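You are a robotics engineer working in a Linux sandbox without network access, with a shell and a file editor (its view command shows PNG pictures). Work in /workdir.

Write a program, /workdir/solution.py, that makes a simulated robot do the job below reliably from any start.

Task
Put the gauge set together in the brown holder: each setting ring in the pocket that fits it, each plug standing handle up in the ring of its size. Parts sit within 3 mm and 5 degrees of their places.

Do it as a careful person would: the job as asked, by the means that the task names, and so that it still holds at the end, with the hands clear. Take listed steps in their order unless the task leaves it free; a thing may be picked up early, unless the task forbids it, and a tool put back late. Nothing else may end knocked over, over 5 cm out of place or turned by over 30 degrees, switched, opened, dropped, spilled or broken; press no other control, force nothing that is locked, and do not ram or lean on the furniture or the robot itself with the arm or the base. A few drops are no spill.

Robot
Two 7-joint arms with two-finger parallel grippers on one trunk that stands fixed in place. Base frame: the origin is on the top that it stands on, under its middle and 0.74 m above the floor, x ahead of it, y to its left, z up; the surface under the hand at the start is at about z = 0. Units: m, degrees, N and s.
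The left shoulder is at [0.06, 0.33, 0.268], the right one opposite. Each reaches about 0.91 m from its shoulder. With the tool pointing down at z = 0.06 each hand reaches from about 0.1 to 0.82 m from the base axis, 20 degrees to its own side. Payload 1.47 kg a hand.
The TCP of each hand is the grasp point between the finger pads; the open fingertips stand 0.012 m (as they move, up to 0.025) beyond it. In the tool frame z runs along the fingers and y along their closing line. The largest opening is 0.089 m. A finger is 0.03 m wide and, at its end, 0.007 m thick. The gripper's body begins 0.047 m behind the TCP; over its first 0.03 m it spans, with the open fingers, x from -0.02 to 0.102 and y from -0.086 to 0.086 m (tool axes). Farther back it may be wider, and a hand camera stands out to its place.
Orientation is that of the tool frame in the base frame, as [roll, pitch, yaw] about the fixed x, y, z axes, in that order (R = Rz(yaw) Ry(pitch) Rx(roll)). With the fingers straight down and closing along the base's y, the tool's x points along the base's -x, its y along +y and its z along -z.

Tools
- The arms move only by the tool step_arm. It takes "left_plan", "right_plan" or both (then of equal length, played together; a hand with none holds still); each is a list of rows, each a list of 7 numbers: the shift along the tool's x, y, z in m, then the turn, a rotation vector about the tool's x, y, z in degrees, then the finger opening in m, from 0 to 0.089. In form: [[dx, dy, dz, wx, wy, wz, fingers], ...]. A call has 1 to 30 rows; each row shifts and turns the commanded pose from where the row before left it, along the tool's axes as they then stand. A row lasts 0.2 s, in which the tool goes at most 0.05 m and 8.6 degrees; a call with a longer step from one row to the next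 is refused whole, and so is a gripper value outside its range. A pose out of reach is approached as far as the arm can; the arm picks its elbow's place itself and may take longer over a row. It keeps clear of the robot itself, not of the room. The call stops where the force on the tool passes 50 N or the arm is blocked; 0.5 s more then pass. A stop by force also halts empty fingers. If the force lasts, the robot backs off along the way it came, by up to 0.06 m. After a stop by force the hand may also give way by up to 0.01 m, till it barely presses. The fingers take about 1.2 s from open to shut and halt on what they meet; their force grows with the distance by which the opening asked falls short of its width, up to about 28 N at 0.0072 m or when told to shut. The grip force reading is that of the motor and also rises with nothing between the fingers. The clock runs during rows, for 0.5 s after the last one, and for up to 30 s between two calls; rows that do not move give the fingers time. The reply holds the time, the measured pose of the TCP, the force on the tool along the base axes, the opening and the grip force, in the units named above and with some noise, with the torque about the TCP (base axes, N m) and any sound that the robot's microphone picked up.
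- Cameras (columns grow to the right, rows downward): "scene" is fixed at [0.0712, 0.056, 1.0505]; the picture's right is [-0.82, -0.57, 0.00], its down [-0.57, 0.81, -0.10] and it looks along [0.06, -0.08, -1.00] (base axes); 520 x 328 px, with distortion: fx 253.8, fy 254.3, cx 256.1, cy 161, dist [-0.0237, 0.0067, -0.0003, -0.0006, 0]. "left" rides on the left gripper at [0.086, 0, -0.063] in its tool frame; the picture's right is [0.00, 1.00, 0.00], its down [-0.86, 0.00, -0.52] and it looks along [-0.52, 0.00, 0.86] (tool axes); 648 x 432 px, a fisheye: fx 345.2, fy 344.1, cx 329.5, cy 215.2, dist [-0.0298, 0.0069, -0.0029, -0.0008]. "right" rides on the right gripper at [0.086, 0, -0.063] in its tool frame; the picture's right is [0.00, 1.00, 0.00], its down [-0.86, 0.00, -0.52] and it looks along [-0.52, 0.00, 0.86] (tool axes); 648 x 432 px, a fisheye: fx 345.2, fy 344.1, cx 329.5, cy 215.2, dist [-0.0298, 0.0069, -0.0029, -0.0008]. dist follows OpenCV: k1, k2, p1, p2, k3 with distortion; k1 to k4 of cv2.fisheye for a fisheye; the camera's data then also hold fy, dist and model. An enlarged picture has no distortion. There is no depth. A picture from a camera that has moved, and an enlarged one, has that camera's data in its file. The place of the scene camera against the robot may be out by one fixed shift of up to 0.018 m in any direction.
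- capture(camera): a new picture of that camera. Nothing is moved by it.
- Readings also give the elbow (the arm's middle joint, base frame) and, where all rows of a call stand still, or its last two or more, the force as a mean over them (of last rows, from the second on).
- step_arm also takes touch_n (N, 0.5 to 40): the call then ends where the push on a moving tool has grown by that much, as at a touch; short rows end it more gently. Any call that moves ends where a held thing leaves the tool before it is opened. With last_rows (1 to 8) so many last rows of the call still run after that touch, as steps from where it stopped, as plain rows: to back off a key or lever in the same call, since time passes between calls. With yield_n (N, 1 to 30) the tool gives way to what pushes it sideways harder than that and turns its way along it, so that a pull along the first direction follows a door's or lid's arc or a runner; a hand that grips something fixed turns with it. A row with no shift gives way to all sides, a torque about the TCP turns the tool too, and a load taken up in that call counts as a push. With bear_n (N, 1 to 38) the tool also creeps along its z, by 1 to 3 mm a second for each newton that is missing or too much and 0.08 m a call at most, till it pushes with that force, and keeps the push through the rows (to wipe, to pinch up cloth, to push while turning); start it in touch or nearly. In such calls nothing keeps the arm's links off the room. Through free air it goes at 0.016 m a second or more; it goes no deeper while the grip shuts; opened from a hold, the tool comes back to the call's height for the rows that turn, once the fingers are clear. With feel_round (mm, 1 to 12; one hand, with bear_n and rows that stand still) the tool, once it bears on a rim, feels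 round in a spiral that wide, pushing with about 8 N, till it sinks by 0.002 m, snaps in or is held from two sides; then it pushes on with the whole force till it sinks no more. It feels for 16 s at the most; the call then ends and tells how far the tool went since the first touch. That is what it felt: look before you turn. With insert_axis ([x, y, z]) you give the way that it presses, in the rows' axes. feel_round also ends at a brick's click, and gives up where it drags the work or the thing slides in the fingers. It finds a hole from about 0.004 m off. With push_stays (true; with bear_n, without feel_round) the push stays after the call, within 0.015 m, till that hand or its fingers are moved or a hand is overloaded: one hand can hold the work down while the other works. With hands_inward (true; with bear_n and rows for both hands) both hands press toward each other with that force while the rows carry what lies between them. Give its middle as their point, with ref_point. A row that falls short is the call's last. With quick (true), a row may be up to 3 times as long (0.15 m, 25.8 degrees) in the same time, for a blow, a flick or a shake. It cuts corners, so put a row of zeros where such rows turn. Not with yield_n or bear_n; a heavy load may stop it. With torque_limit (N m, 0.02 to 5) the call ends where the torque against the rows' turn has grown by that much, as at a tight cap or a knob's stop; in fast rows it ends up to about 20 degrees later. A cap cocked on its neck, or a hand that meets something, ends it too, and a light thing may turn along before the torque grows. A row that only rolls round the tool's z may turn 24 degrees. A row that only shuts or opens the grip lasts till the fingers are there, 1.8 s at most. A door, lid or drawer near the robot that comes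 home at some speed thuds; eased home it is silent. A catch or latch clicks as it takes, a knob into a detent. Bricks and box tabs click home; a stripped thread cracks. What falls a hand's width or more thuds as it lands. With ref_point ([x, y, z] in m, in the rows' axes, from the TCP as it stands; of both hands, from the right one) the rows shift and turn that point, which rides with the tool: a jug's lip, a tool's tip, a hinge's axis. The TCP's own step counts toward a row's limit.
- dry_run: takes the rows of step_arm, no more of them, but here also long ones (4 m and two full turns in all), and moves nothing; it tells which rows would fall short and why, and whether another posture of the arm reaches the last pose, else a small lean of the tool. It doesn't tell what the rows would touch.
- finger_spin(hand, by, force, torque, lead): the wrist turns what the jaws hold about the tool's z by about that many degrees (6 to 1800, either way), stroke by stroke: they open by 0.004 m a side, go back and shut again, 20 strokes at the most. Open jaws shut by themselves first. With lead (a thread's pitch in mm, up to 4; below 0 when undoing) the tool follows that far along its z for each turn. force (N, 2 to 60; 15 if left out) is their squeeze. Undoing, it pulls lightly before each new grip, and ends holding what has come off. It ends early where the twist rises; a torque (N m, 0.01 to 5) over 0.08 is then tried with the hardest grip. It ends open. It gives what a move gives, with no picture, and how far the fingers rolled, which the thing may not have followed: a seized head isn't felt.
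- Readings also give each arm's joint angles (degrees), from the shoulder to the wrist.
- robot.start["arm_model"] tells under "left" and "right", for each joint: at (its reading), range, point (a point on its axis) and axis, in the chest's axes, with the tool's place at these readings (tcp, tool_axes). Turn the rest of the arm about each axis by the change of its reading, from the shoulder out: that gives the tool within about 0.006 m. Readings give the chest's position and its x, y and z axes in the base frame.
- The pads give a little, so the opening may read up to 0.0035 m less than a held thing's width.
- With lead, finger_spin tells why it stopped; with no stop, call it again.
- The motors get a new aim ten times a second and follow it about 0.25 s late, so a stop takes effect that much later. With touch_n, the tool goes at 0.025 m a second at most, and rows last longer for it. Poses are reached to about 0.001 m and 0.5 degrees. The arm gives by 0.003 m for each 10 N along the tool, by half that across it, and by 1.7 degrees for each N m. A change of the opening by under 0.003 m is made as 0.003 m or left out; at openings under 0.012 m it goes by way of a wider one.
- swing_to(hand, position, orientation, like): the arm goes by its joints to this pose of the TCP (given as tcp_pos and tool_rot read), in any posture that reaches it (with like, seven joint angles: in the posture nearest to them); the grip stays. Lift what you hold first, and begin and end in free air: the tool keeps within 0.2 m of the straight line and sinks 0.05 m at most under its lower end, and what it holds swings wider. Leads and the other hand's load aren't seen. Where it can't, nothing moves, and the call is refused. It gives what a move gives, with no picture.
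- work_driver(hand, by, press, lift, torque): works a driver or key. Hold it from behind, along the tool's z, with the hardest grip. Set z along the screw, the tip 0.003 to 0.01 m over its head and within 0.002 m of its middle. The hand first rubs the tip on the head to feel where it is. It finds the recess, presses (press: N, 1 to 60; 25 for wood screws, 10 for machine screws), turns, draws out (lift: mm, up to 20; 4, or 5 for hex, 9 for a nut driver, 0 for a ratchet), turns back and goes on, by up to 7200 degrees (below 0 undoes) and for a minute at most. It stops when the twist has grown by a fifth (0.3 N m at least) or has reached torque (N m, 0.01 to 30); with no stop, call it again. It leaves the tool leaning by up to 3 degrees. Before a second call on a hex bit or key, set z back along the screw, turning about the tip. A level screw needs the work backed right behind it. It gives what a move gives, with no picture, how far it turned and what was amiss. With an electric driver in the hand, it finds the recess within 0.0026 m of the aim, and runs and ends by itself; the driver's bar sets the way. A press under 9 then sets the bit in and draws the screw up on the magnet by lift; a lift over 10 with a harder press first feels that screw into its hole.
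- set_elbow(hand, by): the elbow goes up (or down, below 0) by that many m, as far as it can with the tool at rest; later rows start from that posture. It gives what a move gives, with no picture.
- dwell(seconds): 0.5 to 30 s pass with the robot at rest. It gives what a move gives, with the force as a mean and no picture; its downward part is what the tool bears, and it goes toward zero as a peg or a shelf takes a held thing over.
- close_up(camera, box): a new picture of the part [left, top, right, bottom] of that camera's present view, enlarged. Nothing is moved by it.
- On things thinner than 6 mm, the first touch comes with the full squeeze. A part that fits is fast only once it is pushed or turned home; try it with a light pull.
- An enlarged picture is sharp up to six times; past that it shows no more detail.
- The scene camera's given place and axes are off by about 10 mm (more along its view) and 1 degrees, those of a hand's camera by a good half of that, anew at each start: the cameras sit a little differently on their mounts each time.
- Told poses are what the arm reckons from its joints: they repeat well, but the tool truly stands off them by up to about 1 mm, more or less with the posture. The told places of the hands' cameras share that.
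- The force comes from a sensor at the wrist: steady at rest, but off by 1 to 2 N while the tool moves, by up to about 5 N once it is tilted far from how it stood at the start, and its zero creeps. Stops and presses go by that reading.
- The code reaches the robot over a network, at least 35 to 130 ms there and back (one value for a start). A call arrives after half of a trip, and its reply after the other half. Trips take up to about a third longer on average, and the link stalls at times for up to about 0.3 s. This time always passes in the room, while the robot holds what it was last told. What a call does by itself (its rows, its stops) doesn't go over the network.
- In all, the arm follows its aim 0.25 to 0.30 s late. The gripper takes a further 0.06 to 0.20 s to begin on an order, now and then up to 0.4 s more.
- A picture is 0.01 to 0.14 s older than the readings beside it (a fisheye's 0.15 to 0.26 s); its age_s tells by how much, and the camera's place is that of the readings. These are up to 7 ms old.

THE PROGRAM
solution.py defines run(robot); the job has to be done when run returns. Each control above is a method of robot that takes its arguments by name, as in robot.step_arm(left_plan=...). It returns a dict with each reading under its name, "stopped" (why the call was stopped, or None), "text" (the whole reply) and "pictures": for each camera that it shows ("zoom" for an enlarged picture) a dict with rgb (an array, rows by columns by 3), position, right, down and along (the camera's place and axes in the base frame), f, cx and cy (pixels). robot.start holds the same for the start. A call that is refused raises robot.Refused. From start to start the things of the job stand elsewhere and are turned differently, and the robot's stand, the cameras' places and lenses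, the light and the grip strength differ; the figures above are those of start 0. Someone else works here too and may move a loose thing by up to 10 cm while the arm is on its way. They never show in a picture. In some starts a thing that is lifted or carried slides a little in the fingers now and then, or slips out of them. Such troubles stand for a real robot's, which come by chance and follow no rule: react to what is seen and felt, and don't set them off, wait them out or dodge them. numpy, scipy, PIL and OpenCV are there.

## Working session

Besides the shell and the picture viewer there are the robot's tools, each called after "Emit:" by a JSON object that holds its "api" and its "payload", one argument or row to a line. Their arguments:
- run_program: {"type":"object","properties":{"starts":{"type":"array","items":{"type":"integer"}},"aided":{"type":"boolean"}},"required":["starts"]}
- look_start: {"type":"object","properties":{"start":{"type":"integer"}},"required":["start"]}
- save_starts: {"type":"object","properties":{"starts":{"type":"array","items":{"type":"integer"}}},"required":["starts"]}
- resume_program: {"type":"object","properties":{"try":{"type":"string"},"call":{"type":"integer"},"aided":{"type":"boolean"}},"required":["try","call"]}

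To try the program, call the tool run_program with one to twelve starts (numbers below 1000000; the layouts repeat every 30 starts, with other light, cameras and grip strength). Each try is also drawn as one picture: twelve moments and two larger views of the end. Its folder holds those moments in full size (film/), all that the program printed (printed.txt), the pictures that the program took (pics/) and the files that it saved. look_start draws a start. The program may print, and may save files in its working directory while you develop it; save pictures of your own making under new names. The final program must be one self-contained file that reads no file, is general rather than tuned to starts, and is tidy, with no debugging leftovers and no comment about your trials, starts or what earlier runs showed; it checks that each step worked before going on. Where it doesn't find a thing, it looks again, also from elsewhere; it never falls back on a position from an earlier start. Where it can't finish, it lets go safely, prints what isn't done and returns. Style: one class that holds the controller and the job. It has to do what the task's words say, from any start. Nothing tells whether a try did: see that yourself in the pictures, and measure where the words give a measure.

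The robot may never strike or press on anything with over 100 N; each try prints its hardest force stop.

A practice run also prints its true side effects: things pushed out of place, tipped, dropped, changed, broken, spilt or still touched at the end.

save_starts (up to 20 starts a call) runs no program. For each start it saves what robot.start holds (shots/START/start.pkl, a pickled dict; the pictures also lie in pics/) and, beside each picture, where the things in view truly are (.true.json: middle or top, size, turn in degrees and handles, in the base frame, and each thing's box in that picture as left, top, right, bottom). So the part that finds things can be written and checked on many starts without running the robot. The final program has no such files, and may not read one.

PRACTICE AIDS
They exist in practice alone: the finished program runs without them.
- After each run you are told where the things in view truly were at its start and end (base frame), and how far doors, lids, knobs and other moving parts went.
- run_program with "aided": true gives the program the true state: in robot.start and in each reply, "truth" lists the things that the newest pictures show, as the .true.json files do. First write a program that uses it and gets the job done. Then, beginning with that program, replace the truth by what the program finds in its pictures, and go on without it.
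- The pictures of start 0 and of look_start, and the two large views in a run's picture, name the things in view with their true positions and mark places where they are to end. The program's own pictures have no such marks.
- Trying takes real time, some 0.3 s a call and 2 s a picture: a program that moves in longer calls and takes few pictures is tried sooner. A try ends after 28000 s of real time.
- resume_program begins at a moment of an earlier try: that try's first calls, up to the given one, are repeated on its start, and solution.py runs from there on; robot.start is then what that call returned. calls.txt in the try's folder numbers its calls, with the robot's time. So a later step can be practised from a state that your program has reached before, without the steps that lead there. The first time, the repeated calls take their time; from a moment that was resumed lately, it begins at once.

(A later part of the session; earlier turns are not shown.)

```bash
cd /workdir && sed -n 1,290p dev/p3_job.py
```

```text
    # Finding the parts

    def part(self, kind, size):
        return next(part for part in self.parts if (part.kind, part.size) == (kind, size))

    def plug_places(self):
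        return [middle_of("plug", part.pose) for part in self.parts if part.kind == "plug" and part.pose is not None]

    def is_known(self, seed):
        """Whether a seed is just a part whose place is known, as its view shows it."""
        back = TO_BAND * (seed.kind == "plug")
        sight = unit(seed.middle - back * seed.axis - seed.view.origin)
        marks = [middle_of(part.kind, part.pose) - back * part.pose[1][:, 2]
                 for part in self.parts if part.kind == seed.kind and part.pose is not None]
        return any(np.linalg.norm(np.cross(mark - seed.view.origin, sight)) < 0.014 for mark in marks)

    def look_at(self, seed, others, avoid):
        """Bring a camera to a seed, from a side where no other plug is in line and away from yaws to avoid."""
        yaws = np.arange(0, 360, 20)
        sights = np.c_[np.cos(np.radians(yaws)), np.sin(np.radians(yaws)), 0 * yaws]
        costs = np.zeros(len(yaws))
        for other in others:
            offset = (other - seed.middle) * [1, 1, 0]
            if 0.025 < np.linalg.norm(offset) < 0.12:
                costs[np.linalg.norm(np.cross(sights, offset), axis=1) < 0.028] = 5
        for sight in avoid:
            costs += 6 * (sights @ sight > 0.7)
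        upright_plug = seed.kind == "plug" and seed.axis[2] > 0.9
        for hand in HANDS[::-1] if seed.middle[1] > 0.07 else HANDS:
            self.park(OTHER[hand])
            for pitch in (-18, -5) if upright_plug else (15, 0):
                if self.aim_camera(hand, seed.middle - 0.01 * UP, 0.21, yaws, pitch, costs):
                    avoid.append(unit(self.pose(hand)[1] @ self.camera[hand].along * [1, 1, 0]))
                    return hand
        return None

    def inspect(self, seed, seeds, lost):
        """Pose and size of the part that a seed stands for, or None; adds what else is seen to the seeds."""
        others = self.plug_places() + [s.middle for s in seeds if s.kind == "plug" and s.score > 1.1]
        likely = np.array([1.0 if self.part(seed.kind, size).pose is None else 0.3 for size in SIZES])
        avoid, evidence = [], np.zeros(len(BORES))
        for _ in range(3):
            hand = self.look_at(seed, others, avoid)
            if hand is None:
                return None
            fresh = [s for s in seeds_in(self.overview(hand), seed.kind, lost) if not self.is_known(s)]
            seeds += fresh
            near = [s for s in fresh if np.linalg.norm(s.middle[:2] - seed.middle[:2]) < 0.035]
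            if not near:
                return None
            seed = max(near, key=lambda s: s.score)
            guess = pose_at(seed.kind, seed.middle, align(UP, seed.axis))
            view = self.close_up(hand, outline_of(seed.kind, SIZES[-1], guess, 0.008))
            if seed.kind == "ring":
                fit = measure_ring(view, seed.middle, seed.axis, SIZES, 0.006)
                if fit.share > 0.6:
                    return fit
            else:
                fit = measure_plug(view, seed.middle, seed.axis, likely.argmax(), 0.008)
                middle, axis = middle_of("plug", fit.pose), fit.pose[1][:, 2]
                fits = [measure_plug(view, middle, axis, size, 0.004) if fit.share > 0.4 else fit for size in SIZES]
                shown = np.array([plug_size_evidence(view, fit) * (fit.share > 0.5) for fit in fits])
                if axis[2] < 0.7:   # highlights on a lying head look like the flanks of a thinner one
                    shown[:np.flatnonzero(shown >= 0.3 * shown.max())[-1]] = 0
                evidence += likely * shown
                fit = fits[evidence.argmax()]
                if fit.share > 0.6 and evidence.max() > max(0.1, 1.8 * np.sort(evidence)[-2]):
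                    return fit
            if seed.score < 0.9:
                return None
        return None

    def identify(self, kind, views, least=0.8, lost=()):
        """Inspect the seeds of a kind in the views, down to a least score, until no such part is missing."""
        seeds, spent = [seed for view in views for seed in seeds_in(view, kind, lost)], []
        for _ in range(14):
            seeds = sorted((s for s in seeds if s.score > least and self.wall_gap(s.middle) > 0 and not self.is_known(s)
                            and all(np.linalg.norm(s.middle[:2] - place[:2]) > 0.022 for place in spent)),
                           key=lambda s: s.score)
            if not seeds or all(part.pose is not None for part in self.parts if part.kind == kind):
                return
            seed = seeds.pop()
            fit = self.inspect(seed, seeds, lost)
            spent.append(middle_of(kind, fit.pose) if fit else seed.middle)
            if fit and not self.part(kind, fit.size).done:
                self.note_pose(self.part(kind, fit.size), fit.pose)

    def note_pose(self, part, pose):
        """Keep a part's pose; its first place is taken out of the map of other things. A raised plug is in its stand."""
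        part.pose = pose
        if part.last_seen is None:
            in_stand = part.kind == "plug" and pose[0][2] > STAND_FLOOR / 2
            inside = self.footprint(part, 0.05 if in_stand else 0.008)
            self.terrain[inside] = np.minimum(self.terrain[inside], STAND_TOP * in_stand)

    def survey(self):
        """Find the holder, calibrate both cameras on it, and find the parts."""
        views = []
        for attempt in range(3):
            views += self.scan("right", attempt)
            self.pockets = self.find_pockets(views)
            if self.pockets is not None:
                break
        else:
            raise RuntimeError("the holder was not found")
        self.calibrate("right", views)
        left = self.scan("left")
        self.calibrate("left", left)
        self.terrain[:] = CLUTTER_HEIGHT
        for view in views + left:
            self.chart(view)
        for kind in ("ring", "plug"):
            self.identify(kind, views + left)

    def lookouts(self, near):
        """Sets of views, each with the least score of a seed worth a look: round a place, then all over the table."""
        avoid = []
        for attempt, least in enumerate((1.1, 0.8, 0.8)):
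            for _ in range(0 if near is None else 2):
                hand = self.look_at(Record(kind="ring", middle=np.r_[near[:2], 0.12]), [], avoid)
                if hand:
                    yield [self.overview(hand)], least
            for hand in HANDS[::-1] if near is not None and near[1] > 0.07 else HANDS:
                yield self.scan(hand, attempt), least

    def search(self, part):
        for views, least in self.lookouts(part.last_seen):
            self.identify(part.kind, views, least, lost=[part.size])
            if part.pose is not None:
                return
        part.tries += TRIES // 2
        raise RuntimeError("it was not found")

    # Planning grasps

    def seat(self, part):
        return np.r_[self.pockets[part.size], POCKET_FLOOR]

    @staticmethod
    def grasps(part):
        """Groups of grasps of a part, cheapest first. With those that are not for standing it up, a lying plug is shifted."""
        axes, plug, lying = part.pose[1], part.kind == "plug", tilt_of(part.pose[1]) > 45
        width = HANDLE_FLATS[part.size] if plug else RING_DIAMETERS[part.size]
        lean = align(UP, axes[:, 2])
        for pitch, cost in PITCHES["lying" if lying else part.kind]:
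            first = np.sign(pitch) * lean[2] if lying else axes[:, 0] @ lean
            group = []
            for step in range(1 if lying else 24):
                tool = lean @ tool_axes(yaw_of(first) + 15 * step, pitch)
                awkward = (0, 3, 6, 3)[step % 4] * plug + 30 * abs(tool[2, 1])
                group.append(Record(axes=tool, along=0.055, width=width, stands=True, cost=cost + awkward))
            yield group
        holds = ((0, 0.055, width), (0, 0.012, BORES[part.size]), (90, PLUG_HEIGHT / 2, PLUG_HEIGHT))
        for pitch, cost in PITCHES["shifted"] if lying else ():
            yield [Record(axes=tool_axes(yaw_of(axes[:, 2]) + yaw + back, pitch), along=along, width=across,
                          stands=False, cost=cost) for yaw, along, across in holds for back in (0, 180)]

    @staticmethod
    def grasp_pose(part, grasp):
        """Where the tool takes a part, with the fingertips clear of what it rests on or will be set into."""
        foot, axis, axes = part.pose[0], part.pose[1][:, 2], grasp.axes
        if part.kind == "ring":
            tips = foot + (HOLDER_TOP - POCKET_FLOOR + 0.0017 + 0.015 * abs(axis @ axes[:, 0])) * axis
        else:
            point = foot + grasp.along * axis
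            tips = point + 0.015 * axes[:, 2]
            if tilt_of(part.pose[1]) > 45:
                tips[2] = max(point[2] - 0.009, 0.002) + 0.015 * abs(axes[2, 0])
        return tips + grasp.aside * np.cross(axes[:, 1], UP) - fingertip(grasp.width) * axes[:, 2], axes

    def appraise(self, part, options):
        """Give options a hover point, and make them dearer the closer the hand comes to other things."""
        heights = self.heights(part)
        maps = [ndimage.maximum_filter(heights, size) for size in (1, 3, 5, 9)]
        for option in options:
            position, axes = option.pose
            placed = position + self.hand_points(option.opening) @ axes.T
            option.cost += np.dot([np.clip(self.overlap(m, placed).max() / 0.004, 0, 1) for m in maps], (35, 8, 3, 1.5))
            lift = SWING_HEIGHT - min(placed[:, 2].min(), part.pose[0][2] if part.pose else POCKET_FLOOR)
            option.hover = position + lift * UP - max(lift - 0.07, 0) * axes[:, 2] * [1, 1, 0]
            for arm in self.arms.values():
                away = (option.hover - arm.points[0]) * [1, 1, 0]
                option.hover += max(0.2 - np.linalg.norm(away), 0) * unit(unit(away) + [0.7, 0, 0])
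        return options

    def pick_options(self, part, grasps):
        """Options for rank(): each grasp with its cheapest approach."""
        options = [Record(**{**vars(grasp), "cost": grasp.cost + cost}, opening=min(grasp.width + room, OPEN), aside=aside)
                   for grasp in grasps for room, aside, cost in APPROACHES]
        for option in options:
            option.pose = self.grasp_pose(part, option)
        self.appraise(part, options)
        return [min(options[i:i + len(APPROACHES)], key=lambda option: option.cost)
                for i in range(0, len(options), len(APPROACHES))]

    def place_options(self, part, grasp, grip, foot):
        """Options for rank(): ways to stand a part upright on a spot, given its pose in the tool's frame."""
        level = align(tool_axes(0) @ grip[1][:, 2], UP) @ tool_axes(0)
        orientations = [turn(yaw * UP) @ level for yaw in np.radians(np.arange(0, 360, 15))]
        return self.appraise(part, [Record(pose=(foot - axes @ grip[0], axes), opening=grasp.width + RELEASE, cost=0)
                                    for axes in orientations])

    @staticmethod
    def seen_from(tool, pose):
        """A pose in the frame of the tool."""
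        return (pose[0] - tool[0]) @ tool[1], tool[1].T @ pose[1]

    @staticmethod
    def distrust(part, plan):
        """Extra cost of a grasp that is like those already tried on a part."""
        return sum(5 * (old.hand == plan.hand and wrist_turn(old.posture) == wrist_turn(plan.posture))
                   + 20 * (abs(old.pose[1][:, 1] @ plan.pose[1][:, 1]) > 0.9)
                   for old in part.plans if np.linalg.norm(old.pose[0] - plan.pose[0]) < 0.03)

    def plan_grasp(self, part):
        """The best grasp of a part, or None; it is direct if the same hand can go on to seat the part."""
        best = None
        for grasps in self.grasps(part):
            if best and best.cost < min(grasp.cost for grasp in grasps) + 3:
                break
            options = self.pick_options(part, grasps)
            for hand in HANDS:
                picks, places = self.rank(hand, options), []
                if picks and picks[0].stands:
                    grip = self.seen_from(picks[0].pose, part.pose)
                    places = self.rank(hand, self.place_options(part, picks[0], grip, self.seat(part)), moving=False)
                for pick in picks:
                    onward = [place.cost + 0.3 * np.linalg.norm(place.posture - pick.posture) for place in places
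                              if wrist_turn(place.posture) == wrist_turn(pick.posture)]
                    pick.direct = min(onward, default=np.inf) < DETOUR_COST
                    pick.cost += min(onward + [DETOUR_COST]) + self.distrust(part, pick)
                    if best is None or pick.cost < best.cost:
                        best = pick
        return best

    # Handling a part

    def lifted(self, hand, pose, height):
        """A pose raised until the lowest point of hand and load is at a height."""
        return pose[0] + max(height + self.lowest_point(hand, pose[1]) - pose[0][2], 0) * UP, pose[1]

    def measure(self, hand, part, pose, floor, reach):
        """Fit a part to a close view of a pose that it may have."""
        view = self.close_up(hand, outline_of(part.kind, part.size, pose, reach + 0.002))
        middle = middle_of(part.kind, pose)
        if part.kind == "ring":
            return measure_ring(view, middle, pose[1][:, 2], [part.size], reach, floor)
        return measure_plug(view, middle, pose[1][:, 2], part.size, reach)

    def remeasure(self, hand, part):
        """Measure a part again where it is believed to be; it counts as missing if it isn't there."""
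        fit = self.measure(hand, part, part.pose, 0.0, 0.01)
        if fit.share < 0.5:
            self.lose(part, middle_of(part.kind, part.pose))
            raise RuntimeError("it is no longer where it was")
        part.pose = fit.pose

    @staticmethod
    def lose(part, place):
        part.pose, part.last_seen, part.done = None, place, False

    def holds(self, hand):
        part = self.load[hand]
        return part is not None and -0.004 < self.state[f"{hand}_width"] - part.grasp.width < 0.004

    def reach_for(self, part):
        """Bring an open hand over a part; returns the plan that is followed."""
        for _ in range(6):
            plan = self.plan_grasp(part)
            if plan is None:
                break
            part.plans.append(plan)
            hand = plan.hand
            self.park(OTHER[hand])
            above = self.lifted(hand, plan.pose, CLEAR_HEIGHT)
            if self.travel(hand, (plan.hover, plan.pose[1]), plan.posture) and self.in_reach(hand, above, plan.pose):
                self.opening[hand] = plan.opening
                self.go(hand, above)
                return plan
        raise RuntimeError("no hand can reach it")

    def feel_down(self, hand, goal):
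        """Go gently to a grasp; a touch just short of it comes from what the part rests on."""
        if self.move(hand, goal, step=0.005, touch_n=4):
            position, axes = self.pose(hand)
            if np.linalg.norm(position - goal[0]) > 0.006:
                raise RuntimeError("a finger met something on the way down")
            self.go(hand, (position + 0.0015 * UP, axes))
```

```bash
cd /workdir && sed -n 290,560p dev/p3_job.py
```

```text
    def pick(self, part):
        """Take a part; returns the plan that was followed. A plug that is only shifted counts as upright as it lies."""
        plan = part.grasp = self.reach_for(part)
        hand = plan.hand
        self.remeasure(hand, part)
        goal = self.grasp_pose(part, plan)
        self.go(hand, self.lifted(hand, goal, CLEAR_HEIGHT))
        self.feel_down(hand, goal)
        self.remeasure(hand, part)
        goal = self.grasp_pose(part, plan)
        if np.linalg.norm(goal[0] - self.pose(hand)[0]) > 0.001:
            self.feel_down(hand, goal)
        outline = outline_of(part.kind, part.size, part.pose)
        stance = part.pose if plan.stands else (np.r_[outline[:, :2].mean(axis=0), outline[:, 2].min()], np.eye(3))
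        self.load[hand], part.grip = part, squared(part.kind, self.seen_from(self.pose(hand), stance))
        self.set_fingers(hand, 0.0)
        if not self.holds(hand):
            raise RuntimeError("the fingers did not close on it")
        part.pose = None
        return plan

    def measure_grip(self, hand, view):
        """Find the held part in a close view: as it was last, or slid and turned in the fingers."""
        part, (position, axes) = self.load[hand], view.tool
        middle = position + axes @ middle_of(part.kind, part.grip)

        def best_fit(leans, slack):
            guesses = [pose_at(part.kind, middle, axes @ turn([0, lean, 0]) @ part.grip[1] @ turn(spin * UP))
                       for lean in np.radians(leans) for spin in (HANDLE_SPINS if part.kind == "plug" else [0])]
            return fit_pose(view, part.kind, part.size, guesses, slack, 0.012, held=True)

        firm, slid = best_fit([0], HELD_SLACK), best_fit([0, -7, 7, -15, 15, -24, 24], SLID_SLACK)
        fit = slid if slid.quality > firm.quality + 0.08 else firm
        if fit.quality > 0.45:
            part.grip = self.seen_from(view.tool, fit.pose)
        return fit

    def held_outline(self, hand, margin):
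        part, (position, axes) = self.load[hand], self.pose(hand)
        return position + outline_of(part.kind, part.size, part.grip, margin) @ axes.T

    def upright_at(self, hand, foot):
        """The tool pose nearest the present one that stands the held part upright on a spot."""
        grip, axes = self.load[hand].grip, self.aim[hand][1]
        axes = align(axes @ grip[1][:, 2], UP) @ axes
        return foot - axes @ grip[0], axes

    def foot_height(self, hand):
        position, axes = self.pose(hand)
        return (position + axes @ self.load[hand].grip[0])[2]

    def low_path(self, hand, option):
        """Poses that lead just clear of all things to above an option, turning either way round, or None."""
        (position, axes), (goal, goal_axes) = self.aim[hand], self.lifted(hand, option.pose, CLEAR_HEIGHT)
        short = np.radians((yaw_of(goal_axes[:, 1]) - yaw_of(axes[:, 1]) + 180) % 360 - 180)
        for yaw in (short, short - np.copysign(2 * np.pi, short)):
            rest = rotvec_of(axes.T @ turn(-yaw * UP) @ goal_axes)
            poses = [(position + t * (goal - position), turn(t * yaw * UP) @ axes @ turn(t * rest)) for t in np.arange(1, 9) / 8]
            path = [self.lifted(hand, pose, CLEAR_HEIGHT) for pose in poses]
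            q = self.joints(hand)[None]
            limit = max(self.posture_cost(hand, np.vstack([q, option.posture]))) + 3
            for pose in path:
                q, reached = self.inverse(hand, pose[0][None], pose[1][None], q)
                if not (reached and self.posture_cost(hand, q) < limit):
                    break
            else:
                if self.in_reach(hand, *path, option.pose):
                    return path
        return None

    def carry(self, hand, foot):
        """Bring the held part upright over a spot: low and slowly, so that it can't fall far, or else with a swing."""
        part = self.load[hand]
        self.rise(hand, CLEAR_HEIGHT)
        options = [option for option in self.rank(hand, self.place_options(part, part.grasp, part.grip, foot))
                   if wrist_turn(option.posture) == wrist_turn(self.joints(hand))]
        for option in options:
            if option.cost < options[0].cost + 6 and (path := self.low_path(hand, option)):
                self.go(hand, *path, step=0.025)
                return True
        for option in options[:6]:
            above = self.lifted(hand, option.pose, CLEAR_HEIGHT)
            if self.travel(hand, (option.hover, option.pose[1]), option.posture) and self.in_reach(hand, above, option.pose):
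                self.go(hand, above, step=0.025)
                return True
        return False

    def sight_seat(self, hand, part):
        """Measure the held part and the place that it goes to in one picture; returns that place."""
        seat = self.seat(part)
        view = self.close_up(hand, np.vstack([self.held_outline(hand, 0.008),
                                              outline_of("ring", part.size, (seat, np.eye(3)), 0.004)]))
        self.measure_grip(hand, view)
        if part.kind == "ring":
            rim = self.pocket_rim(view, seat, POCKET_RADII[part.size], 0.004)
            return np.r_[rim.middle[:2], POCKET_FLOOR] if rim else seat
        ring = self.part("ring", part.size)
        fit = measure_ring(view, seat + RING_HEIGHT * UP, UP, [part.size], 0.004, POCKET_FLOOR)
        if self.sits(ring, fit):
            return np.r_[fit.pose[0][:2], POCKET_FLOOR]
        if ring.doubted:
            return seat
        ring.doubted, ring.done = True, False
        raise RuntimeError("its ring does not seem to sit right")

    def insert(self, hand, part):
        """Lower the held part into its place, feeling for the opening if it lands on the rim."""
        rim = HOLDER_TOP if part.kind == "ring" else POCKET_FLOOR + RING_HEIGHT
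        home = POCKET_FLOOR + (0.002 if part.kind == "ring" else 0.004)
        for attempt in range(3):
            seat = self.sight_seat(hand, part)
            over = np.r_[seat[:2], rim + 0.012]
            self.go(hand, self.upright_at(hand, over), step=0.02)
            if part.kind == "ring" or (self.camera[hand].offset - part.grip[0]) @ part.grip[1][:, 2] > PLUG_HEIGHT:
                self.measure_grip(hand, self.close_up(hand, self.held_outline(hand, 0.01)))
                self.go(hand, self.upright_at(hand, over))
            self.move(hand, self.upright_at(hand, seat - 0.005 * UP), step=0.002, touch_n=3)
            if self.holds(hand) and self.foot_height(hand) > home:
                self.state = self.robot.step_arm(**{f"{hand}_plan": self.still(hand, 5)}, bear_n=6, feel_round=4 + attempt,
                                                 insert_axis=(-self.aim[hand][1][2]).tolist())
                self.aim[hand] = self.pose(hand)
            if not self.holds(hand):
                raise RuntimeError("it slipped out of the fingers")
            if self.foot_height(hand) <= home:
                return
            self.rise(hand, CLEAR_HEIGHT)
        raise RuntimeError("it does not go in")

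    def release(self, hand):
        """Let go of the held part and draw the hand up."""
        part, (position, axes) = self.load[hand], self.pose(hand)
        self.set_fingers(hand, self.state[f"{hand}_width"] + RELEASE)
        part.pose, self.load[hand] = (position + axes @ part.grip[0], axes @ part.grip[1]), None
        if not part.grasp.stands:
            self.lose(part, part.pose[0])
        self.rise(hand, CLEAR_HEIGHT)
        self.set_fingers(hand, OPEN)

    def sits(self, part, fit):
        """Whether a fit shows a part upright on the floor of its pocket. One of a ring's two edges may be hidden."""
        offset = fit.pose[0] - self.seat(part)
        share = max(fit.shares) if part.kind == "ring" else fit.share
        return share > 0.5 and np.linalg.norm(offset[:2]) < 0.004 and abs(offset[2]) < 0.003 and tilt_of(fit.pose[1]) < 3

    def confirm(self, part, hand=None):
        """Check that a part is in its place: from where a hand is, then from other sides."""
        seated = (self.seat(part), np.eye(3))
        seed, avoid = Record(kind=part.kind, middle=middle_of(part.kind, seated), axis=UP), []
        for look in range(3):
            if look or hand is None:
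                hand = self.look_at(seed, self.plug_places(), avoid)
            if hand and self.sits(part, self.measure(hand, part, seated, POCKET_FLOOR, 0.006)):
                part.pose, part.done = seated, True
                return True
        self.lose(part, seated[0])
        return False

    def free_spot(self, near):
        """The foot of a free place on the bare table, close to a point."""
        room = ndimage.distance_transform_edt(self.heights() == 0) * CELL
        grid = level_grid(MAP_X, MAP_Y, 0.0)
        cost = np.linalg.norm(grid[..., :2] - near[:2], axis=-1) + 10 * np.clip(0.08 - room, 0, None)
        return grid[np.unravel_index(cost.argmin(), cost.shape)]

    def put_down(self, hand, spot):
        """Lower the held part onto a spot under the hand and let go of it."""
        if self.load[hand].grasp.stands:
            self.measure_grip(hand, self.close_up(hand, self.held_outline(hand, 0.01)))
        self.go(hand, self.upright_at(hand, spot + 0.02 * UP), step=0.02)
        self.move(hand, self.upright_at(hand, spot - 0.01 * UP), step=0.002, touch_n=2)
        self.release(hand)

    def set_aside(self, hand):
        """Stand the held part on a free place, if possible on one that both hands reach."""
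        for near in ([0.38, 0.03 * SIDE[hand]], [0.36, 0.2 * SIDE[hand]], self.pose(hand)[0]):
            spot = self.free_spot(np.array(near))
            if self.carry(hand, spot):
                return self.put_down(hand, spot)
        raise RuntimeError("there is no free place within reach")

    def assemble(self, part):
        """One attempt to bring a part from wherever it is to its place."""
        if part.pose is not None and np.linalg.norm(part.pose[0] - self.seat(part)) < 0.005 and self.confirm(part):
            return
        if part.pose is None:
            self.search(part)
        plan = self.pick(part)
        if not (plan.direct and self.carry(plan.hand, self.seat(part))):
            return self.set_aside(plan.hand)
        self.insert(plan.hand, part)
        self.release(plan.hand)
        if not self.confirm(part, plan.hand):
            raise RuntimeError("it does not sit right")

    def recover(self, hand):
        """After a failed step: put down what is held, or note that it is lost, and lift the hand."""
        part = self.load[hand]
        if self.holds(hand):
            self.set_aside(hand)
        elif part:
            position, axes = self.pose(hand)
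            self.lose(part, position + axes @ part.grip[0])
            self.load[hand] = None
            self.set_fingers(hand, part.grasp.opening)
        self.rise(hand, CLEAR_HEIGHT)

    def let_go(self, hand):
        """The last resort for a held part: straight down until it rests on something."""
        position, axes = self.aim[hand]
        for _ in range(3):
            if self.foot_height(hand) < 0.002 or self.move(hand, (position - self.foot_height(hand) * UP, axes), step=0.005, touch_n=2):
                break
        self.release(hand)

    def attempt(self, topic, step, *arguments):
        """Run a step; tell what went wrong if it fails."""
        try:
            step(*arguments)
        except self.troubles as trouble:
            print(f"Trouble with {topic}: {trouble}.")
            return False
        return True

    def free_hands(self):
        for hand in HANDS:
            topic = f"the {hand} hand"
            if not any(self.attempt(topic, self.recover, hand) for _ in range(2)) and self.load[hand]:
                self.attempt(topic, self.let_go, hand)

    @staticmethod
    def name(part):
        return f"the {BORES[part.size] * 1000:.0f} mm {part.kind}"

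    def next_part(self):
        """The first part that is still worth a try; a plug has to wait for its ring."""
        return next((part for part in self.parts if not part.done and part.tries < TRIES
                     and (part.kind == "ring" or self.part("ring", part.size).done)), None)

    def final_check(self):
        """Look at each pair once more, since later work may have disturbed it."""
        for size in SIZES:
            ring, plug = self.part("ring", size), self.part("plug", size)
            if ring.done:
                self.confirm(plug if plug.done else ring)

    def run(self):
        if any(self.attempt("the survey", self.survey) for _ in range(2)):
            while self.next_part():
                while part := self.next_part():
                    part.tries += 1
                    if not self.attempt(self.name(part), self.assemble, part):
                        self.free_hands()
                self.attempt("the final check", self.final_check)
        for hand in HANDS:
            self.attempt(f"the {hand} hand", self.park, hand)
        missing = [self.name(part) for part in self.parts if not part.done]
        print(f"Not in place: {', '.join(missing)}." if missing else "All rings and plugs are in place.")


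def run(robot):
    GaugeSetJob(robot).run()
```

```bash
cd /workdir && cat dev/p1b_vision.py; cat dev/trace.py dev/drop.py dev/ed.py dev/lib.py
```

```text
def ring_edges(size):
    """Edges of a ring's top face: (feature, points, their directions, the side where the feature rises)."""
    outward = circle(48)
    along = np.cross(UP, outward)
    outer = (RING_DIAMETERS[size] / 2 - RING_CHAMFER / 2) * outward + RING_HEIGHT * UP
    bore = BORES[size] / 2 * outward + (RING_HEIGHT - RING_CHAMFER) * UP
    return [("steel", outer, along, -outward), ("steel", bore[::2], along[::2], outward[::2])]


def plug_edges(size, eye, held):
    """Edges of a plug's green band and the outline of its handle, as seen from a point in its own frame.

    A held plug that is seen from the side shows its lean only together with its foot, against the table.
    """
    corners, normals = HANDLE_FLATS[size] / np.sqrt(3) * circle(6), circle(6, np.pi / 6)
    top = PLUG_HEIGHT - HANDLE_CHAMFER
    band, outline = [], []
    facing = normals @ unit(eye - 0.05 * UP) - HANDLE_FLATS[size] / 2 / np.linalg.norm(eye - 0.05 * UP)
    for k, normal in enumerate(normals):
        side = corners[(k + 1) % 6] - corners[k]
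        points = corners[k] + np.linspace(0.15, 0.85, 6)[:, None] * side
        if facing[k] > 0.2:
            band += [(p + z * UP, side, sign * UP) for p in points for z, sign in zip(PLUG_BAND, (1, -1))]
        if (facing[k] < 0) == (eye[2] > PLUG_HEIGHT) or facing.max() < 0:
            chamfer_hidden = (eye - points[0] - top * UP) @ (normal + UP) < 0
            bevel = HANDLE_CHAMFER * (UP - normal) * chamfer_hidden
            outline += [(p + top * UP + bevel, side, normal + UP) for p in points]
        if (facing[k] < 0) != (facing[k - 1] < 0):
            outline += [(corners[k] + z * UP, UP, corners[k]) for z in np.linspace(PLUG_BAND[1] + 0.002, top, 12)]
    narrow = 1 - held * PAD_GIVE / HANDLE_FLATS[size]
    outline = [(point * [narrow, narrow, 1], along, rising) for point, along, rising in outline]
    arc = turn(np.linspace(-0.8, 0.8, 16)[:, None] * UP) @ unit(eye * [1, 1, 0] + 1e-9)
    foot = [((BORES[size] / 2 - HEAD_CHAMFER) * d, np.cross(UP, d), -UP) for d in arc if held and eye[2] < PLUG_HEIGHT]
    edges = (("light", outline), ("green", band), ("table", foot))
    return [(name, *map(np.array, zip(*edge))) for name, edge in edges if edge]


def edge_marks(view, kind, size, pose, held=False):
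    """Where a view should show a part's edges, and its scale there in pixels per metre."""
    foot, axes = pose
    marks = []
    edges = ring_edges(size) if kind == "ring" else plug_edges(size, (view.origin - foot) @ axes, held)
    for name, points, along, rising in edges:
        pixels, ahead, aside = project(view, foot + (points + 1e-4 * np.array([0 * along, unit(along), rising])) @ axes.T)
        normals = unit((ahead - pixels)[:, ::-1] * [1, -1] + 1e-9)
        normals *= np.sign(np.sum(normals * (aside - pixels), axis=1, keepdims=True) + 1e-15)
        marks.append(Record(name=name, points=points, pixels=pixels, normals=normals))
    return marks, view.focal[0] / np.linalg.norm(foot + MIDDLE[kind] * axes[:, 2] - view.origin)


def best_shift(view, marks, scale, reach):
    """The shift in the picture, within a reach in metres, at which most of the marks lie on edges."""
    step = max(0.0007 * scale, 1.0)
    steps = np.arange(-int(reach * scale / step), int(reach * scale / step) + 1) * step
    shifts = np.stack(np.meshgrid(steps, steps), axis=-1).reshape(-1, 1, 2)
    score = 0
    for mark in marks:
        high, low = (sample(feature(view, mark.name), mark.pixels + shifts + (side * 1.3 * step - BLOOM) * mark.normals)
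                     for side in (1, -1))
        rise = np.nan_to_num(high - low) / EDGE_RISE[mark.name]
        score += np.sqrt(np.clip(rise - 0.3, 0, 4)).mean(axis=1)
    return score.max(), shifts[score.argmax(), 0]


def fit_pose(view, kind, size, guesses, slack, reach, held=False):
    """Fit a part's edges to a view, starting from the guess that suits it best.

    The slack tells how far the pose is likely to be off, along and about the part's axes, or
    the tool's if the part is held. Each feature's bloom is fitted along with the pose.
    The result's share tells how much of its least supported edge lies where the pose puts it.
    """
    shifts = [best_shift(view, *edge_marks(view, kind, size, guess, held), reach) for guess in guesses]
    chosen = int(np.argmax([score for score, _ in shifts]))
    guess, shift = guesses[chosen], shifts[chosen][1]
    basis = view.tool[1] if held else guess[1]
    hinges = align(-basis[:, 2], guess[1][:, 2]) @ basis if held else basis
    slack = np.r_[slack, 0.2 if kind == "plug" else 0.0]

    def posed(x):
        axes = turn(hinges @ (slack[3:] * x[3:6])) @ guess[1]
        return guess[0] + MIDDLE[kind] * (guess[1] - axes)[:, 2] + basis @ (slack[:3] * x[:3]), axes

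    def misses(x):
        foot, axes = posed(x)
        across = np.sum((project(view, foot + points @ axes.T) - targets) * normals, axis=1)
        return (across - BLOOM - 0.6 * x[blooms]) / (0.0002 * scale + 0.2)

    x, prior = np.zeros(8), 3 * np.eye(8)
    for window in (0.0016, 0.0011, 0.0007, 0.0007):
        marks, scale = edge_marks(view, kind, size, posed(x), held)
        targets, strong, blooms = [], [], []
        for mark in marks:
            index = 7 if mark.name == "green" else 6
            expected = mark.pixels + shift - (BLOOM + 0.6 * x[index]) * mark.normals
            offsets, rise = find_steps(feature(view, mark.name), expected, mark.normals, window * scale)
            targets += list(expected + offsets[:, None] * mark.normals)
            strong += list(rise > EDGE_RISE[mark.name])
            blooms += [index] * len(rise)
        points, normals = np.vstack([m.points for m in marks]), np.vstack([m.normals for m in marks])
        targets, weights = np.array(targets), np.array(strong, float)
        for _ in range(5):
            miss = misses(x)
            jacobian = np.array([misses(x + 0.01 * d) - miss for d in np.eye(8)]) / 0.01
            x = x - np.linalg.solve(jacobian * weights @ jacobian.T + prior, jacobian @ (weights * miss) + prior @ x)
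            weights = strong / (1 + (misses(x) / 1.5) ** 2)
        shift = 0.0
    shares = [group.mean() for group in np.split(weights > 0.3, np.cumsum([len(m.points) for m in marks])[:-1])]
    return Record(kind=kind, size=size, pose=posed(x), shares=shares, share=min(shares),
                  quality=weights.mean() - 0.01 * x @ x)


def peaks(points, scores, least, spacing, most):
    """Indices of the best scores whose points keep a spacing from each other."""
    chosen, scores = [], np.nan_to_num(scores, nan=-1.0)
    while len(chosen) < most and len(scores) and scores.max() > least:
        chosen.append(scores.argmax())
        scores = np.where(np.linalg.norm(points - points[chosen[-1]], axis=1) < spacing, -1.0, scores)
    return chosen


def ring_seeds(view, lost):
    """Likely rings in a view: bright annuli with a darker bore, flat on the table unless of a size that was lost."""
    cell = 0.002
    grid = level_grid(*(np.arange(c - 0.5, c + 0.5, cell) for c in view.origin[:2]), RING_HEIGHT)
    steel = sample(feature(view, "steel"), project(view, grid))
    steel = np.nan_to_num(steel, nan=np.nanmedian(steel))
    offsets = np.arange(-18, 19) * cell
    radius = np.hypot(offsets[:, None], offsets)

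    def mean(low, high):
        kernel = ((radius >= low) & (radius < high)).astype(np.float32)
        return cv2.filter2D(steel, -1, kernel / kernel.sum())

    scores = np.max([mean(bore / 2 + 0.002, outer / 2 - 0.001)
                     - np.maximum(mean(outer / 2 + 0.002, outer / 2 + 0.007), mean(0, bore / 2 - 0.001) - 0.05)
                     for bore, outer in zip(BORES, RING_DIAMETERS)], axis=0)
    points, scores = grid[scores > 0.1], scores[scores > 0.1]
    seeds = []
    for i in peaks(points, scores, 0.1, 0.025, 10):
        fits = [fit_pose(view, "ring", size, [pose_at("ring", points[i], np.eye(3))], LEVEL_SLACK, 0.005) for size in SIZES]
        fits += [measure_ring(view, points[i], UP, [size], 0.005) for size in lost]
        fit = max(fits, key=lambda fit: fit.quality)
        seeds.append(Record(kind="ring", score=scores[i] + fit.quality, middle=middle_of("ring", fit.pose),
                            axis=fit.pose[1][:, 2], view=view))
    return seeds


def plug_scores(view, middles, axis):
    """How much a view looks like a dark handle with a green band, for handles with these middles and axes."""
    sight = unit(view.origin - middles)
    side = unit(np.cross(axis, sight) + 1e-9)
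    front = np.cross(side, axis)

    def mean(name, places):
        points = np.stack([middles + (z - MIDDLE["plug"]) * axis + s * side + f * front for z, s, f in places])
        return sample(feature(view, name), project(view, points)).mean(axis=0)

    heights = (0.042, 0.05, 0.058, 0.066)
    inside = mean("light", [(z, s, 0) for z in heights for s in (-0.0035, 0.0035)] + [(0.07, 0, -0.002)])
    flanks = [mean("light", [(z, s, 0) for z in heights]) for s in (-0.0115, 0.0115)]
    beyond = mean("light", [(0.073, s, -0.011) for s in (-0.004, 0.004)])
    band = mean("green", [(np.mean(PLUG_BAND), s, 0.007) for s in (-0.003, 0, 0.003)])
    band *= np.minimum(np.linalg.norm(np.cross(axis, sight), axis=1) / 0.4, 1)
    contrast = np.minimum(np.minimum(*flanks), beyond + 0.3) - inside
    head = mean("light", [(z, s, 0) for z in (0.008, 0.014, 0.02) for s in (-0.002, 0.002)])
    return np.minimum(contrast, 0.6) + 0.2 * contrast + 2 * band + np.clip(head - inside - 0.3, -0.4, 0) * (axis[:, 2] < 0.7)


def plug_seeds(view, lost):
    """Likely plugs in a view: standing ones by their dark handles and, if any was lost, lying ones by their bands."""
    light, scale = feature(view, "light"), view.focal[0] / view.origin[2]
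    kernel = np.ones((2 * int(0.017 * scale) + 1,) * 2, np.uint8)
    dark = cv2.morphologyEx(np.nan_to_num(light, nan=np.nanmin(light)), cv2.MORPH_BLACKHAT, kernel) > 0.35

    def places(mask, height):
        stride = max(int(0.0018 * scale), 1)
        points = meet_level(view, rays(view, np.argwhere(mask[::stride, ::stride])[:, ::-1] * stride), height)
        return points[np.linalg.norm(points - view.origin, axis=1) < 0.62]

    families = [(places(ndimage.binary_erosion(dark & ~view.hidden, np.ones((3, 3))), MIDDLE["plug"] + STAND_FLOOR / 2), UP)]
    if lost:
        bands = places(np.nan_to_num(feature(view, "green")) > 0.22, 0.009)
        families += [(bands + TO_BAND * axis, axis) for axis in circle(24)]
    middles = np.vstack([points for points, _ in families])
    axes = np.vstack([np.tile(axis, (len(points), 1)) for points, axis in families])
    scores = plug_scores(view, middles, axes)
    return [Record(kind="plug", score=scores[i], middle=middles[i], axis=axes[i], view=view)
            for i in peaks(slid_to(view, middles - TO_BAND * axes, 0.04), scores, 0.5, 0.022, 16)]


def seeds_in(view, kind, lost):
    return (ring_seeds if kind == "ring" else plug_seeds)(view, lost)


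def plug_size_evidence(view, fit):
    """How plainly a view shows both flanks and the shoulder of the measuring head that a fitted plug should have."""
    foot, axis, radius = fit.pose[0], fit.pose[1][:, 2], BORES[fit.size] / 2
    side = unit(np.cross(axis, view.origin - foot))
    front = np.cross(side, axis)
    angles = np.radians(np.linspace(-75, 75, 25))[:, None]
    arc = np.cos(angles) * front + np.sin(angles) * side
    heights = np.linspace(0.008, 0.020, 25)[:, None] * axis
    channels = [np.log(c + 12) for c in cv2.split(cv2.GaussianBlur(view.rgb.astype(np.float32), (0, 0), 1.0))]

    def contrast(centres, outward):
        radii = radius + np.arange(-0.0009, 0.001, 0.00015)[:, None, None]
        values = np.array([sample(c, project(view, foot + centres + radii * outward)) for c in channels])
        return np.nan_to_num(values[:, 4:] - values[:, :-4])

    flanks = [np.linalg.norm(contrast(heights, s * side).mean(axis=2), axis=0).max() for s in (1, -1)]
    shoulder = np.median(np.linalg.norm(contrast(PLUG_SHOULDER * axis - 0.0003 * arc, arc), axis=0).max(axis=0))
    return min(flanks) * np.sqrt(min(shoulder, 1.5))


def middle_of(kind, pose):
    return pose[0] + MIDDLE[kind] * pose[1][:, 2]


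def pose_at(kind, middle, axes):
    return middle - MIDDLE[kind] * axes[:, 2], axes


def squared(kind, pose):
    """A pose in the frame of the tool after the fingers have shut on the part, which centres and straightens it."""
    axis = pose[1][:, 2]
    return pose_at(kind, middle_of(kind, pose) * [1, 0, 1], align(axis, unit(axis * [1, 0, 1])) @ pose[1])


def outline_of(kind, size, pose, margin=0.0):
    """Points round the foot and the top of a part."""
    radius, height = (RING_DIAMETERS[size] / 2, RING_HEIGHT) if kind == "ring" else (0.0125, PLUG_HEIGHT)
    rim = (radius + margin) * circle(12)
    return pose[0] + np.vstack([rim - margin * UP, rim + (height + margin) * UP]) @ pose[1].T


def slid_to(view, points, height):
    """The points at a height that a view shows in the same places as the given ones."""
    return meet_level(view, (points - view.origin) @ view.axes, height)


def measure_ring(view, middle, axis, sizes, reach, floor=0.0):
    """The ring that fits a close view best near a guess: flat on a floor, or at another height and perhaps leaning."""
    def best_fit(guesses, slack):
        return max((fit_pose(view, "ring", size, guesses, slack, reach) for size in sizes), key=lambda fit: fit.quality)

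    flat = best_fit([pose_at("ring", slid_to(view, middle, RING_HEIGHT + floor), np.eye(3))], LEVEL_SLACK)
    if flat.quality > 0.85:
        return flat
    leans = turn(np.vstack([np.zeros(3), 0.25 * circle(6), 0.55 * circle(12)]))
    other = best_fit([pose_at("ring", middle, align(UP, axis))]
                     + [pose_at("ring", slid_to(view, middle, RING_HEIGHT + height), lean)
                        for height in (0.0, 0.008, 0.018, 0.03) for lean in leans], FREE_SLACK)
    differs = abs(other.pose[0][2] - floor) > 0.0045 or tilt_of(other.pose[1]) > 6
    return other if differs and other.quality > flat.quality + 0.1 else flat


def lying_pose(view, size, middle, heading):
    """A plug that a view shows at a place and that rests on the table: on its handle, and on its head if that is thicker."""
    slope = max(BORES[size] - HANDLE_FLATS[size], 0) / 2 / (PLUG_HEIGHT - PLUG_SHOULDER)
    axis = unit(heading - slope * UP)
    side = np.cross(UP, heading)
    height = HANDLE_FLATS[size] / 2 + slope * (PLUG_HEIGHT - MIDDLE["plug"])
    return pose_at("plug", slid_to(view, middle, height), np.column_stack([side, np.cross(axis, side), axis]))


def measure_plug(view, middle, axis, size, reach):
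    """The plug of a size that fits a close view best near a guess: upright, lying on the table, or in any other way."""
    def upright_fit(place):
        guesses = [pose_at("plug", place, turn(spin * UP)) for spin in HANDLE_SPINS]
        return fit_pose(view, "plug", size, guesses, UPRIGHT_SLACK, reach)

    if axis[2] > 0.7:
        usual = upright_fit(middle)
    else:
        headings = turn(np.radians(np.arange(-12, 13, 4))[:, None] * UP) @ unit(axis * [1, 1, 0])
        guesses = [lying_pose(view, size, middle + TO_BAND * (heading - axis), heading) for heading in headings]
        usual = fit_pose(view, "plug", size, guesses, LYING_SLACK, reach)
    if usual.quality > 0.8:
        return usual
    band = middle - TO_BAND * axis
    sight = unit(view.origin - band)
    directions = [turn(0.26 * tip * unit(np.cross(axis, sight))) @ turn(swing * sight) @ axis
                  for tip in range(-6, 7) for swing in (-0.1, 0, 0.1)]
    guesses = [pose_at("plug", slid_to(view, band, band[2] + 0.014 * rise) + TO_BAND * direction,
                       align(UP, direction) @ turn(spin * UP))
               for direction in directions for rise in range(-2, 3) for spin in HANDLE_SPINS[::2]]
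    guesses = [pose for pose in guesses
               if pose[1][2, 2] > -0.8 and -0.012 < outline_of("plug", size, pose)[:, 2].min() < 0.036]
    other = fit_pose(view, "plug", size, guesses, FREE_SLACK, reach) if guesses else usual
    if tilt_of(other.pose[1]) < 6:
        other = upright_fit(middle_of("plug", other.pose))
    return other if other.quality > usual.quality + 0.12 else usual


import pickle, time, traceback
_T=open('trace.txt','w'); _LOG={'views':[]}; _S=Record(n=0,truth=[],time=0,depth=0,job=None)
np.set_printoptions(suppress=True,linewidth=200)
def _p(*a): print(f'{_S.n:3d} {_S.time:6.1f}','  '*_S.depth,*a,file=_T,flush=True)
def _mm(v): return np.round(np.asarray(v)*1000,1).tolist()
class Spy:
    def __init__(s,robot): s.r=robot; s.start=robot.start; s.Refused=robot.Refused
    def __getattr__(s,name):
        f=getattr(s.r,name)
        def g(**k):
            _S.n+=1
            try: r=f(**k)
            except s.Refused as e:
                _p('REFUSED',name,str(e)[:160],np.round(k.get('position',0),3),np.round(k.get('like',0))); raise
            _S.time=r.get('time',_S.time)
            if name in('capture','close_up'): _S.truth=r.get('truth') or []
            if name=='dry_run' and 'every row' not in r['text']: _p('dry',r['text'][:230].replace('\n',' '))
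            if name in('step_arm','swing_to'):
                h=k.get('hand') or ('left' if 'left_plan' in k else 'right')
                opt={a:b for a,b in k.items() if a in('touch_n','feel_round')}
                snd=[l for l in r['text'].split('\n') if 'sound' in l.lower() or 'heard' in l.lower()]
                far=name=='swing_to' and np.abs(np.array(r[h+'_joint angles'])-k['like']).max()>20
                if r['stopped'] or opt or snd or far: _p(name,h,opt,_mm(r[h+'_tcp_pos']),'F',r[h+'_contact_force'],'w',r[h+'_width'],(r['stopped'] or '').split('; the commanded')[0][14:],snd,(np.round(k['like']),r[h+'_joint angles']) if far else '')
            return r
        return g
def _err(kind,pose,truth):
    c=pose[0]+pose[1][:,2]*(0.009 if kind=='ring' else 0.035)
    T=[t for t in truth if kind in t['name']]
    s=f'at {_mm(pose[0])} tilt {tilt_of(pose[1]):.1f}'
    if not T: return s
    t=min(T,key=lambda t:np.linalg.norm(c-t['centre']))
    return s+f" err {_mm(c-t['centre'])} true tilt {t['tilt']} size {t['size'][:2]}"
def _fit(f): return 'None' if f is None else f'{f.kind}{f.size} q{f.quality:.2f} sh{np.round(f.shares,2)} '+_err(f.kind,f.pose,_S.truth)
def _wrap(name,before=None,after=None):
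    f=getattr(GaugeSetJob,name)
    def g(self,*a,**k):
        if before: _p(name,before(self,*a,**k)); _S.depth+=1
        try: r=f(self,*a,**k)
        except RuntimeError as e:
            if before: _p('!!',e)
            raise
        finally:
            if before: _S.depth-=1
        if after: _p(name,'->',after(self,r,*a,**k))
        return r
    setattr(GaugeSetJob,name,g)
_mv=GaugeSetJob.make_view
def _make_view(self,hand,picture):
    v=_mv(self,hand,picture); v.truth=_S.truth; v.n=_S.n; v.width=self.state[f'{hand}_width']
    v.light=Record(**{**vars(v),'rgb':None,'features':{},'hidden':np.packbits(v.hidden)}); _LOG['views'].append(v.light); return v
GaugeSetJob.make_view=_make_view
_mr,_mp,_pe=measure_ring,measure_plug,plug_size_evidence
def measure_ring(v,*a,**k): f=_mr(v,*a,**k); v.light.fit=f; _p('measure',_fit(f)); return f
def measure_plug(v,*a,**k): f=_mp(v,*a,**k); v.light.fit=f; _p('measure',_fit(f)); return f
def plug_size_evidence(*a): e=_pe(*a); _p('evidence',a[1].size,np.round(e,2)); return e
_fp=fit_pose
def fit_pose(v,*a,**k): f=_fp(v,*a,**k); _S.prev=_S.last; _S.last=f; return f
_S.last=None
_wrap('calibrate',after=lambda j,r,h,v:f'{h} {_mm(j.mount[h][:3])} {np.round(np.degrees(j.mount[h][3:]),2)} {_mm(j.pockets)} {j.table.front:.3f} {j.table.right:.3f}')
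_wrap('inspect',before=lambda j,s,*a:f'{s.kind} {s.score:.2f} {_mm(s.middle)} {np.round(s.axis,1)}')
_wrap('assemble',before=lambda j,p:j.name(p))
_wrap('search',before=lambda j,p:p.last_seen)
_wrap('plan_grasp',after=lambda j,r,p:r and f"{r.hand} cost {r.cost:.1f} direct {r.direct} stands {r.stands} w {r.width:.3f} open {r.opening:.3f} aside {r.aside} z {np.round(r.axes[:,2],2)} q {np.round(np.degrees(r.posture))}")
_wrap('recover',before=lambda j,*a:'')
_wrap('set_aside',before=lambda j,h:h)
_wrap('let_go',before=lambda j,h:h)
_wrap('final_check',before=lambda j:'')
_wrap('pick',after=lambda j,r,p:f"{r.hand} cost {r.cost:.1f} direct {r.direct} q {np.round(np.degrees(j.joints(r.hand)))} w {j.state[r.hand+'_width']} grip {_mm(p.grip[0])}")
def _mg(j,f,h,v):
    v.light.fit=f; g=j.load[h].grip
    return f'[{"firm" if f is _S.prev else "SLID"} {_S.prev.quality:.2f} {_S.last.quality:.2f}] '+_fit(f)+f' grip {_mm(g[0])} axis {np.round(np.degrees(g[1][:2,2]),1)}'
_wrap('measure_grip',after=_mg)
_wrap('low_path',after=lambda j,r,h,o:f'{r is not None} {o.cost:.1f} {np.round(np.degrees(o.posture))}')
_wrap('carry',after=lambda j,r,h,f:f'{r} q {np.round(np.degrees(j.joints(h)))}')
_wrap('sight_seat',after=lambda j,r,h,p:f'{_mm(r-j.seat(p))}')
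_wrap('insert',after=lambda j,r,h,p:f'foot {j.foot_height(h)*1000:.1f}')
_wrap('sits',after=lambda j,r,p,f:f'{r} off {_mm(f.pose[0]-j.seat(p))}')
def run(robot):
    j=GaugeSetJob(Spy(robot)); t=time.time()
    try: j.run()
    finally:
        _LOG.update(mount=j.mount,pockets=j.pockets,terrain=j.terrain,table=j.table)
        pickle.dump(_LOG,open('log.pkl','wb'))
        _p('real',time.time()-t,'cpu',time.process_time(),'rss',__import__('resource').getrusage(0).ru_maxrss//1024)

_carry=GaugeSetJob.carry
def _drop_carry(self,hand,foot):
    part=self.load[hand]
    if not hasattr(self,'rng'): self.rng=np.random.default_rng(int(abs(self.pockets[0,1]+self.mount['left'][0])*1e6))
    if not getattr(part,'dropped',False) and part.kind in DROP:
        part.dropped=True
        mode=self.rng.choice(3)
        self.rise(hand, CLEAR_HEIGHT)
        if mode==2: _carry(self,hand,foot+np.r_[self.rng.normal(0,0.008,2),0])
        if mode==1: _carry(self,hand,(foot+self.pose(hand)[0])/2*[1,1,0]+[0.04,0,0])
        p,a=self.aim[hand]
        self.move(hand,(p,a@turn([0,self.rng.normal(0,0.15),0])))
        self.set_fingers(hand, part.grasp.width+0.012); self.set_fingers(hand,0)
        _p('TEST DROP',mode,_mm(self.pose(hand)[0]))
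        raise RuntimeError('test drop')
    return _carry(self,hand,foot)
GaugeSetJob.carry=_drop_carry
DROP=('plug','ring')
def sub(path,old,new,cnt=1):
    s=open(path).read()
    assert s.count(old)>=1,(path,old)
    assert cnt!=1 or s.count(old)==1,(path,old,s.count(old))
    open(path,'w').write(s.replace(old,new))
def between(path,a,b,new):
    s=open(path).read(); i=s.index(a); k=s.index(b,i)
    open(path,'w').write(s[:i]+new+s[k:])
h='dev/p1_head.py'; v='dev/p1b_vision.py'; m='dev/p2_motion.py'; j='dev/p3_job.py'
import sys, pickle, glob, json, numpy as np, cv2, importlib
sys.path.insert(0,'/workdir')
def build(parts=('p1_head','p1b_vision','p2_motion','p3_job')):
    src=''.join(open(f'/workdir/dev/{p}.py').read() for p in parts)
    ns={'__name__':'sol'}; exec(compile(src,'sol','exec'),ns); ns.pop('__name__'); return ns
def logs(pat='009'):
    out={}
    for d in sorted(glob.glob(f'/workdir/runs/{pat}_start*')):
        try: out[int(d.split('start')[1])]=pickle.load(open(d+'/log.pkl','rb'))
        except FileNotFoundError: pass
    return dict(sorted(out.items()))
def mont(ims,cols,out):
    H=max(i.shape[0] for i in ims);W=max(i.shape[1] for i in ims)
    ims=[cv2.copyMakeBorder(i if i.ndim==3 else cv2.cvtColor(i,cv2.COLOR_GRAY2RGB),0,H-i.shape[0],0,W-i.shape[1],0) for i in ims]
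    while len(ims)%cols: ims.append(np.zeros_like(ims[0]))
    cv2.imwrite(out,np.vstack([np.hstack(ims[i:i+cols]) for i in range(0,len(ims),cols)])[...,::-1])

def draw(ns,view,fit,im=None):
    im=view.rgb.copy() if im is None else im
    marks,scale=ns['edge_marks'](view,fit.kind,fit.size,fit.pose)
    for m,c in zip(marks,((255,0,0),(255,255,0),(255,0,255))):
        for p in m.pixels:
            if np.isfinite(p).all() and abs(p).max()<2000: cv2.circle(im,tuple(np.int32(p*16)),20 if scale>1500 else 6,c,-1,cv2.LINE_AA,4)
    return im


def load(run,keep=lambda v:True):
    d=f'/workdir/runs/{run}'; L=pickle.load(open(d+'/log.pkl','rb'))
    files=sorted([f for f in glob.glob(d+'/pics/*.png') if '/000_' not in f],key=lambda f:int(f.split('/')[-1].split('_')[0]))
    files=[d+'/pics/000_right.png',d+'/pics/000_left.png']+files
    for v,f in zip(L['views'],files):
        if v.rgb is None and keep(v):
            v.rgb=cv2.imread(f)[...,::-1].copy(); h,w=v.rgb.shape[:2]; v.hidden=np.unpackbits(v.hidden)[:h*w].reshape(h,w).astype(bool)
    return L
```

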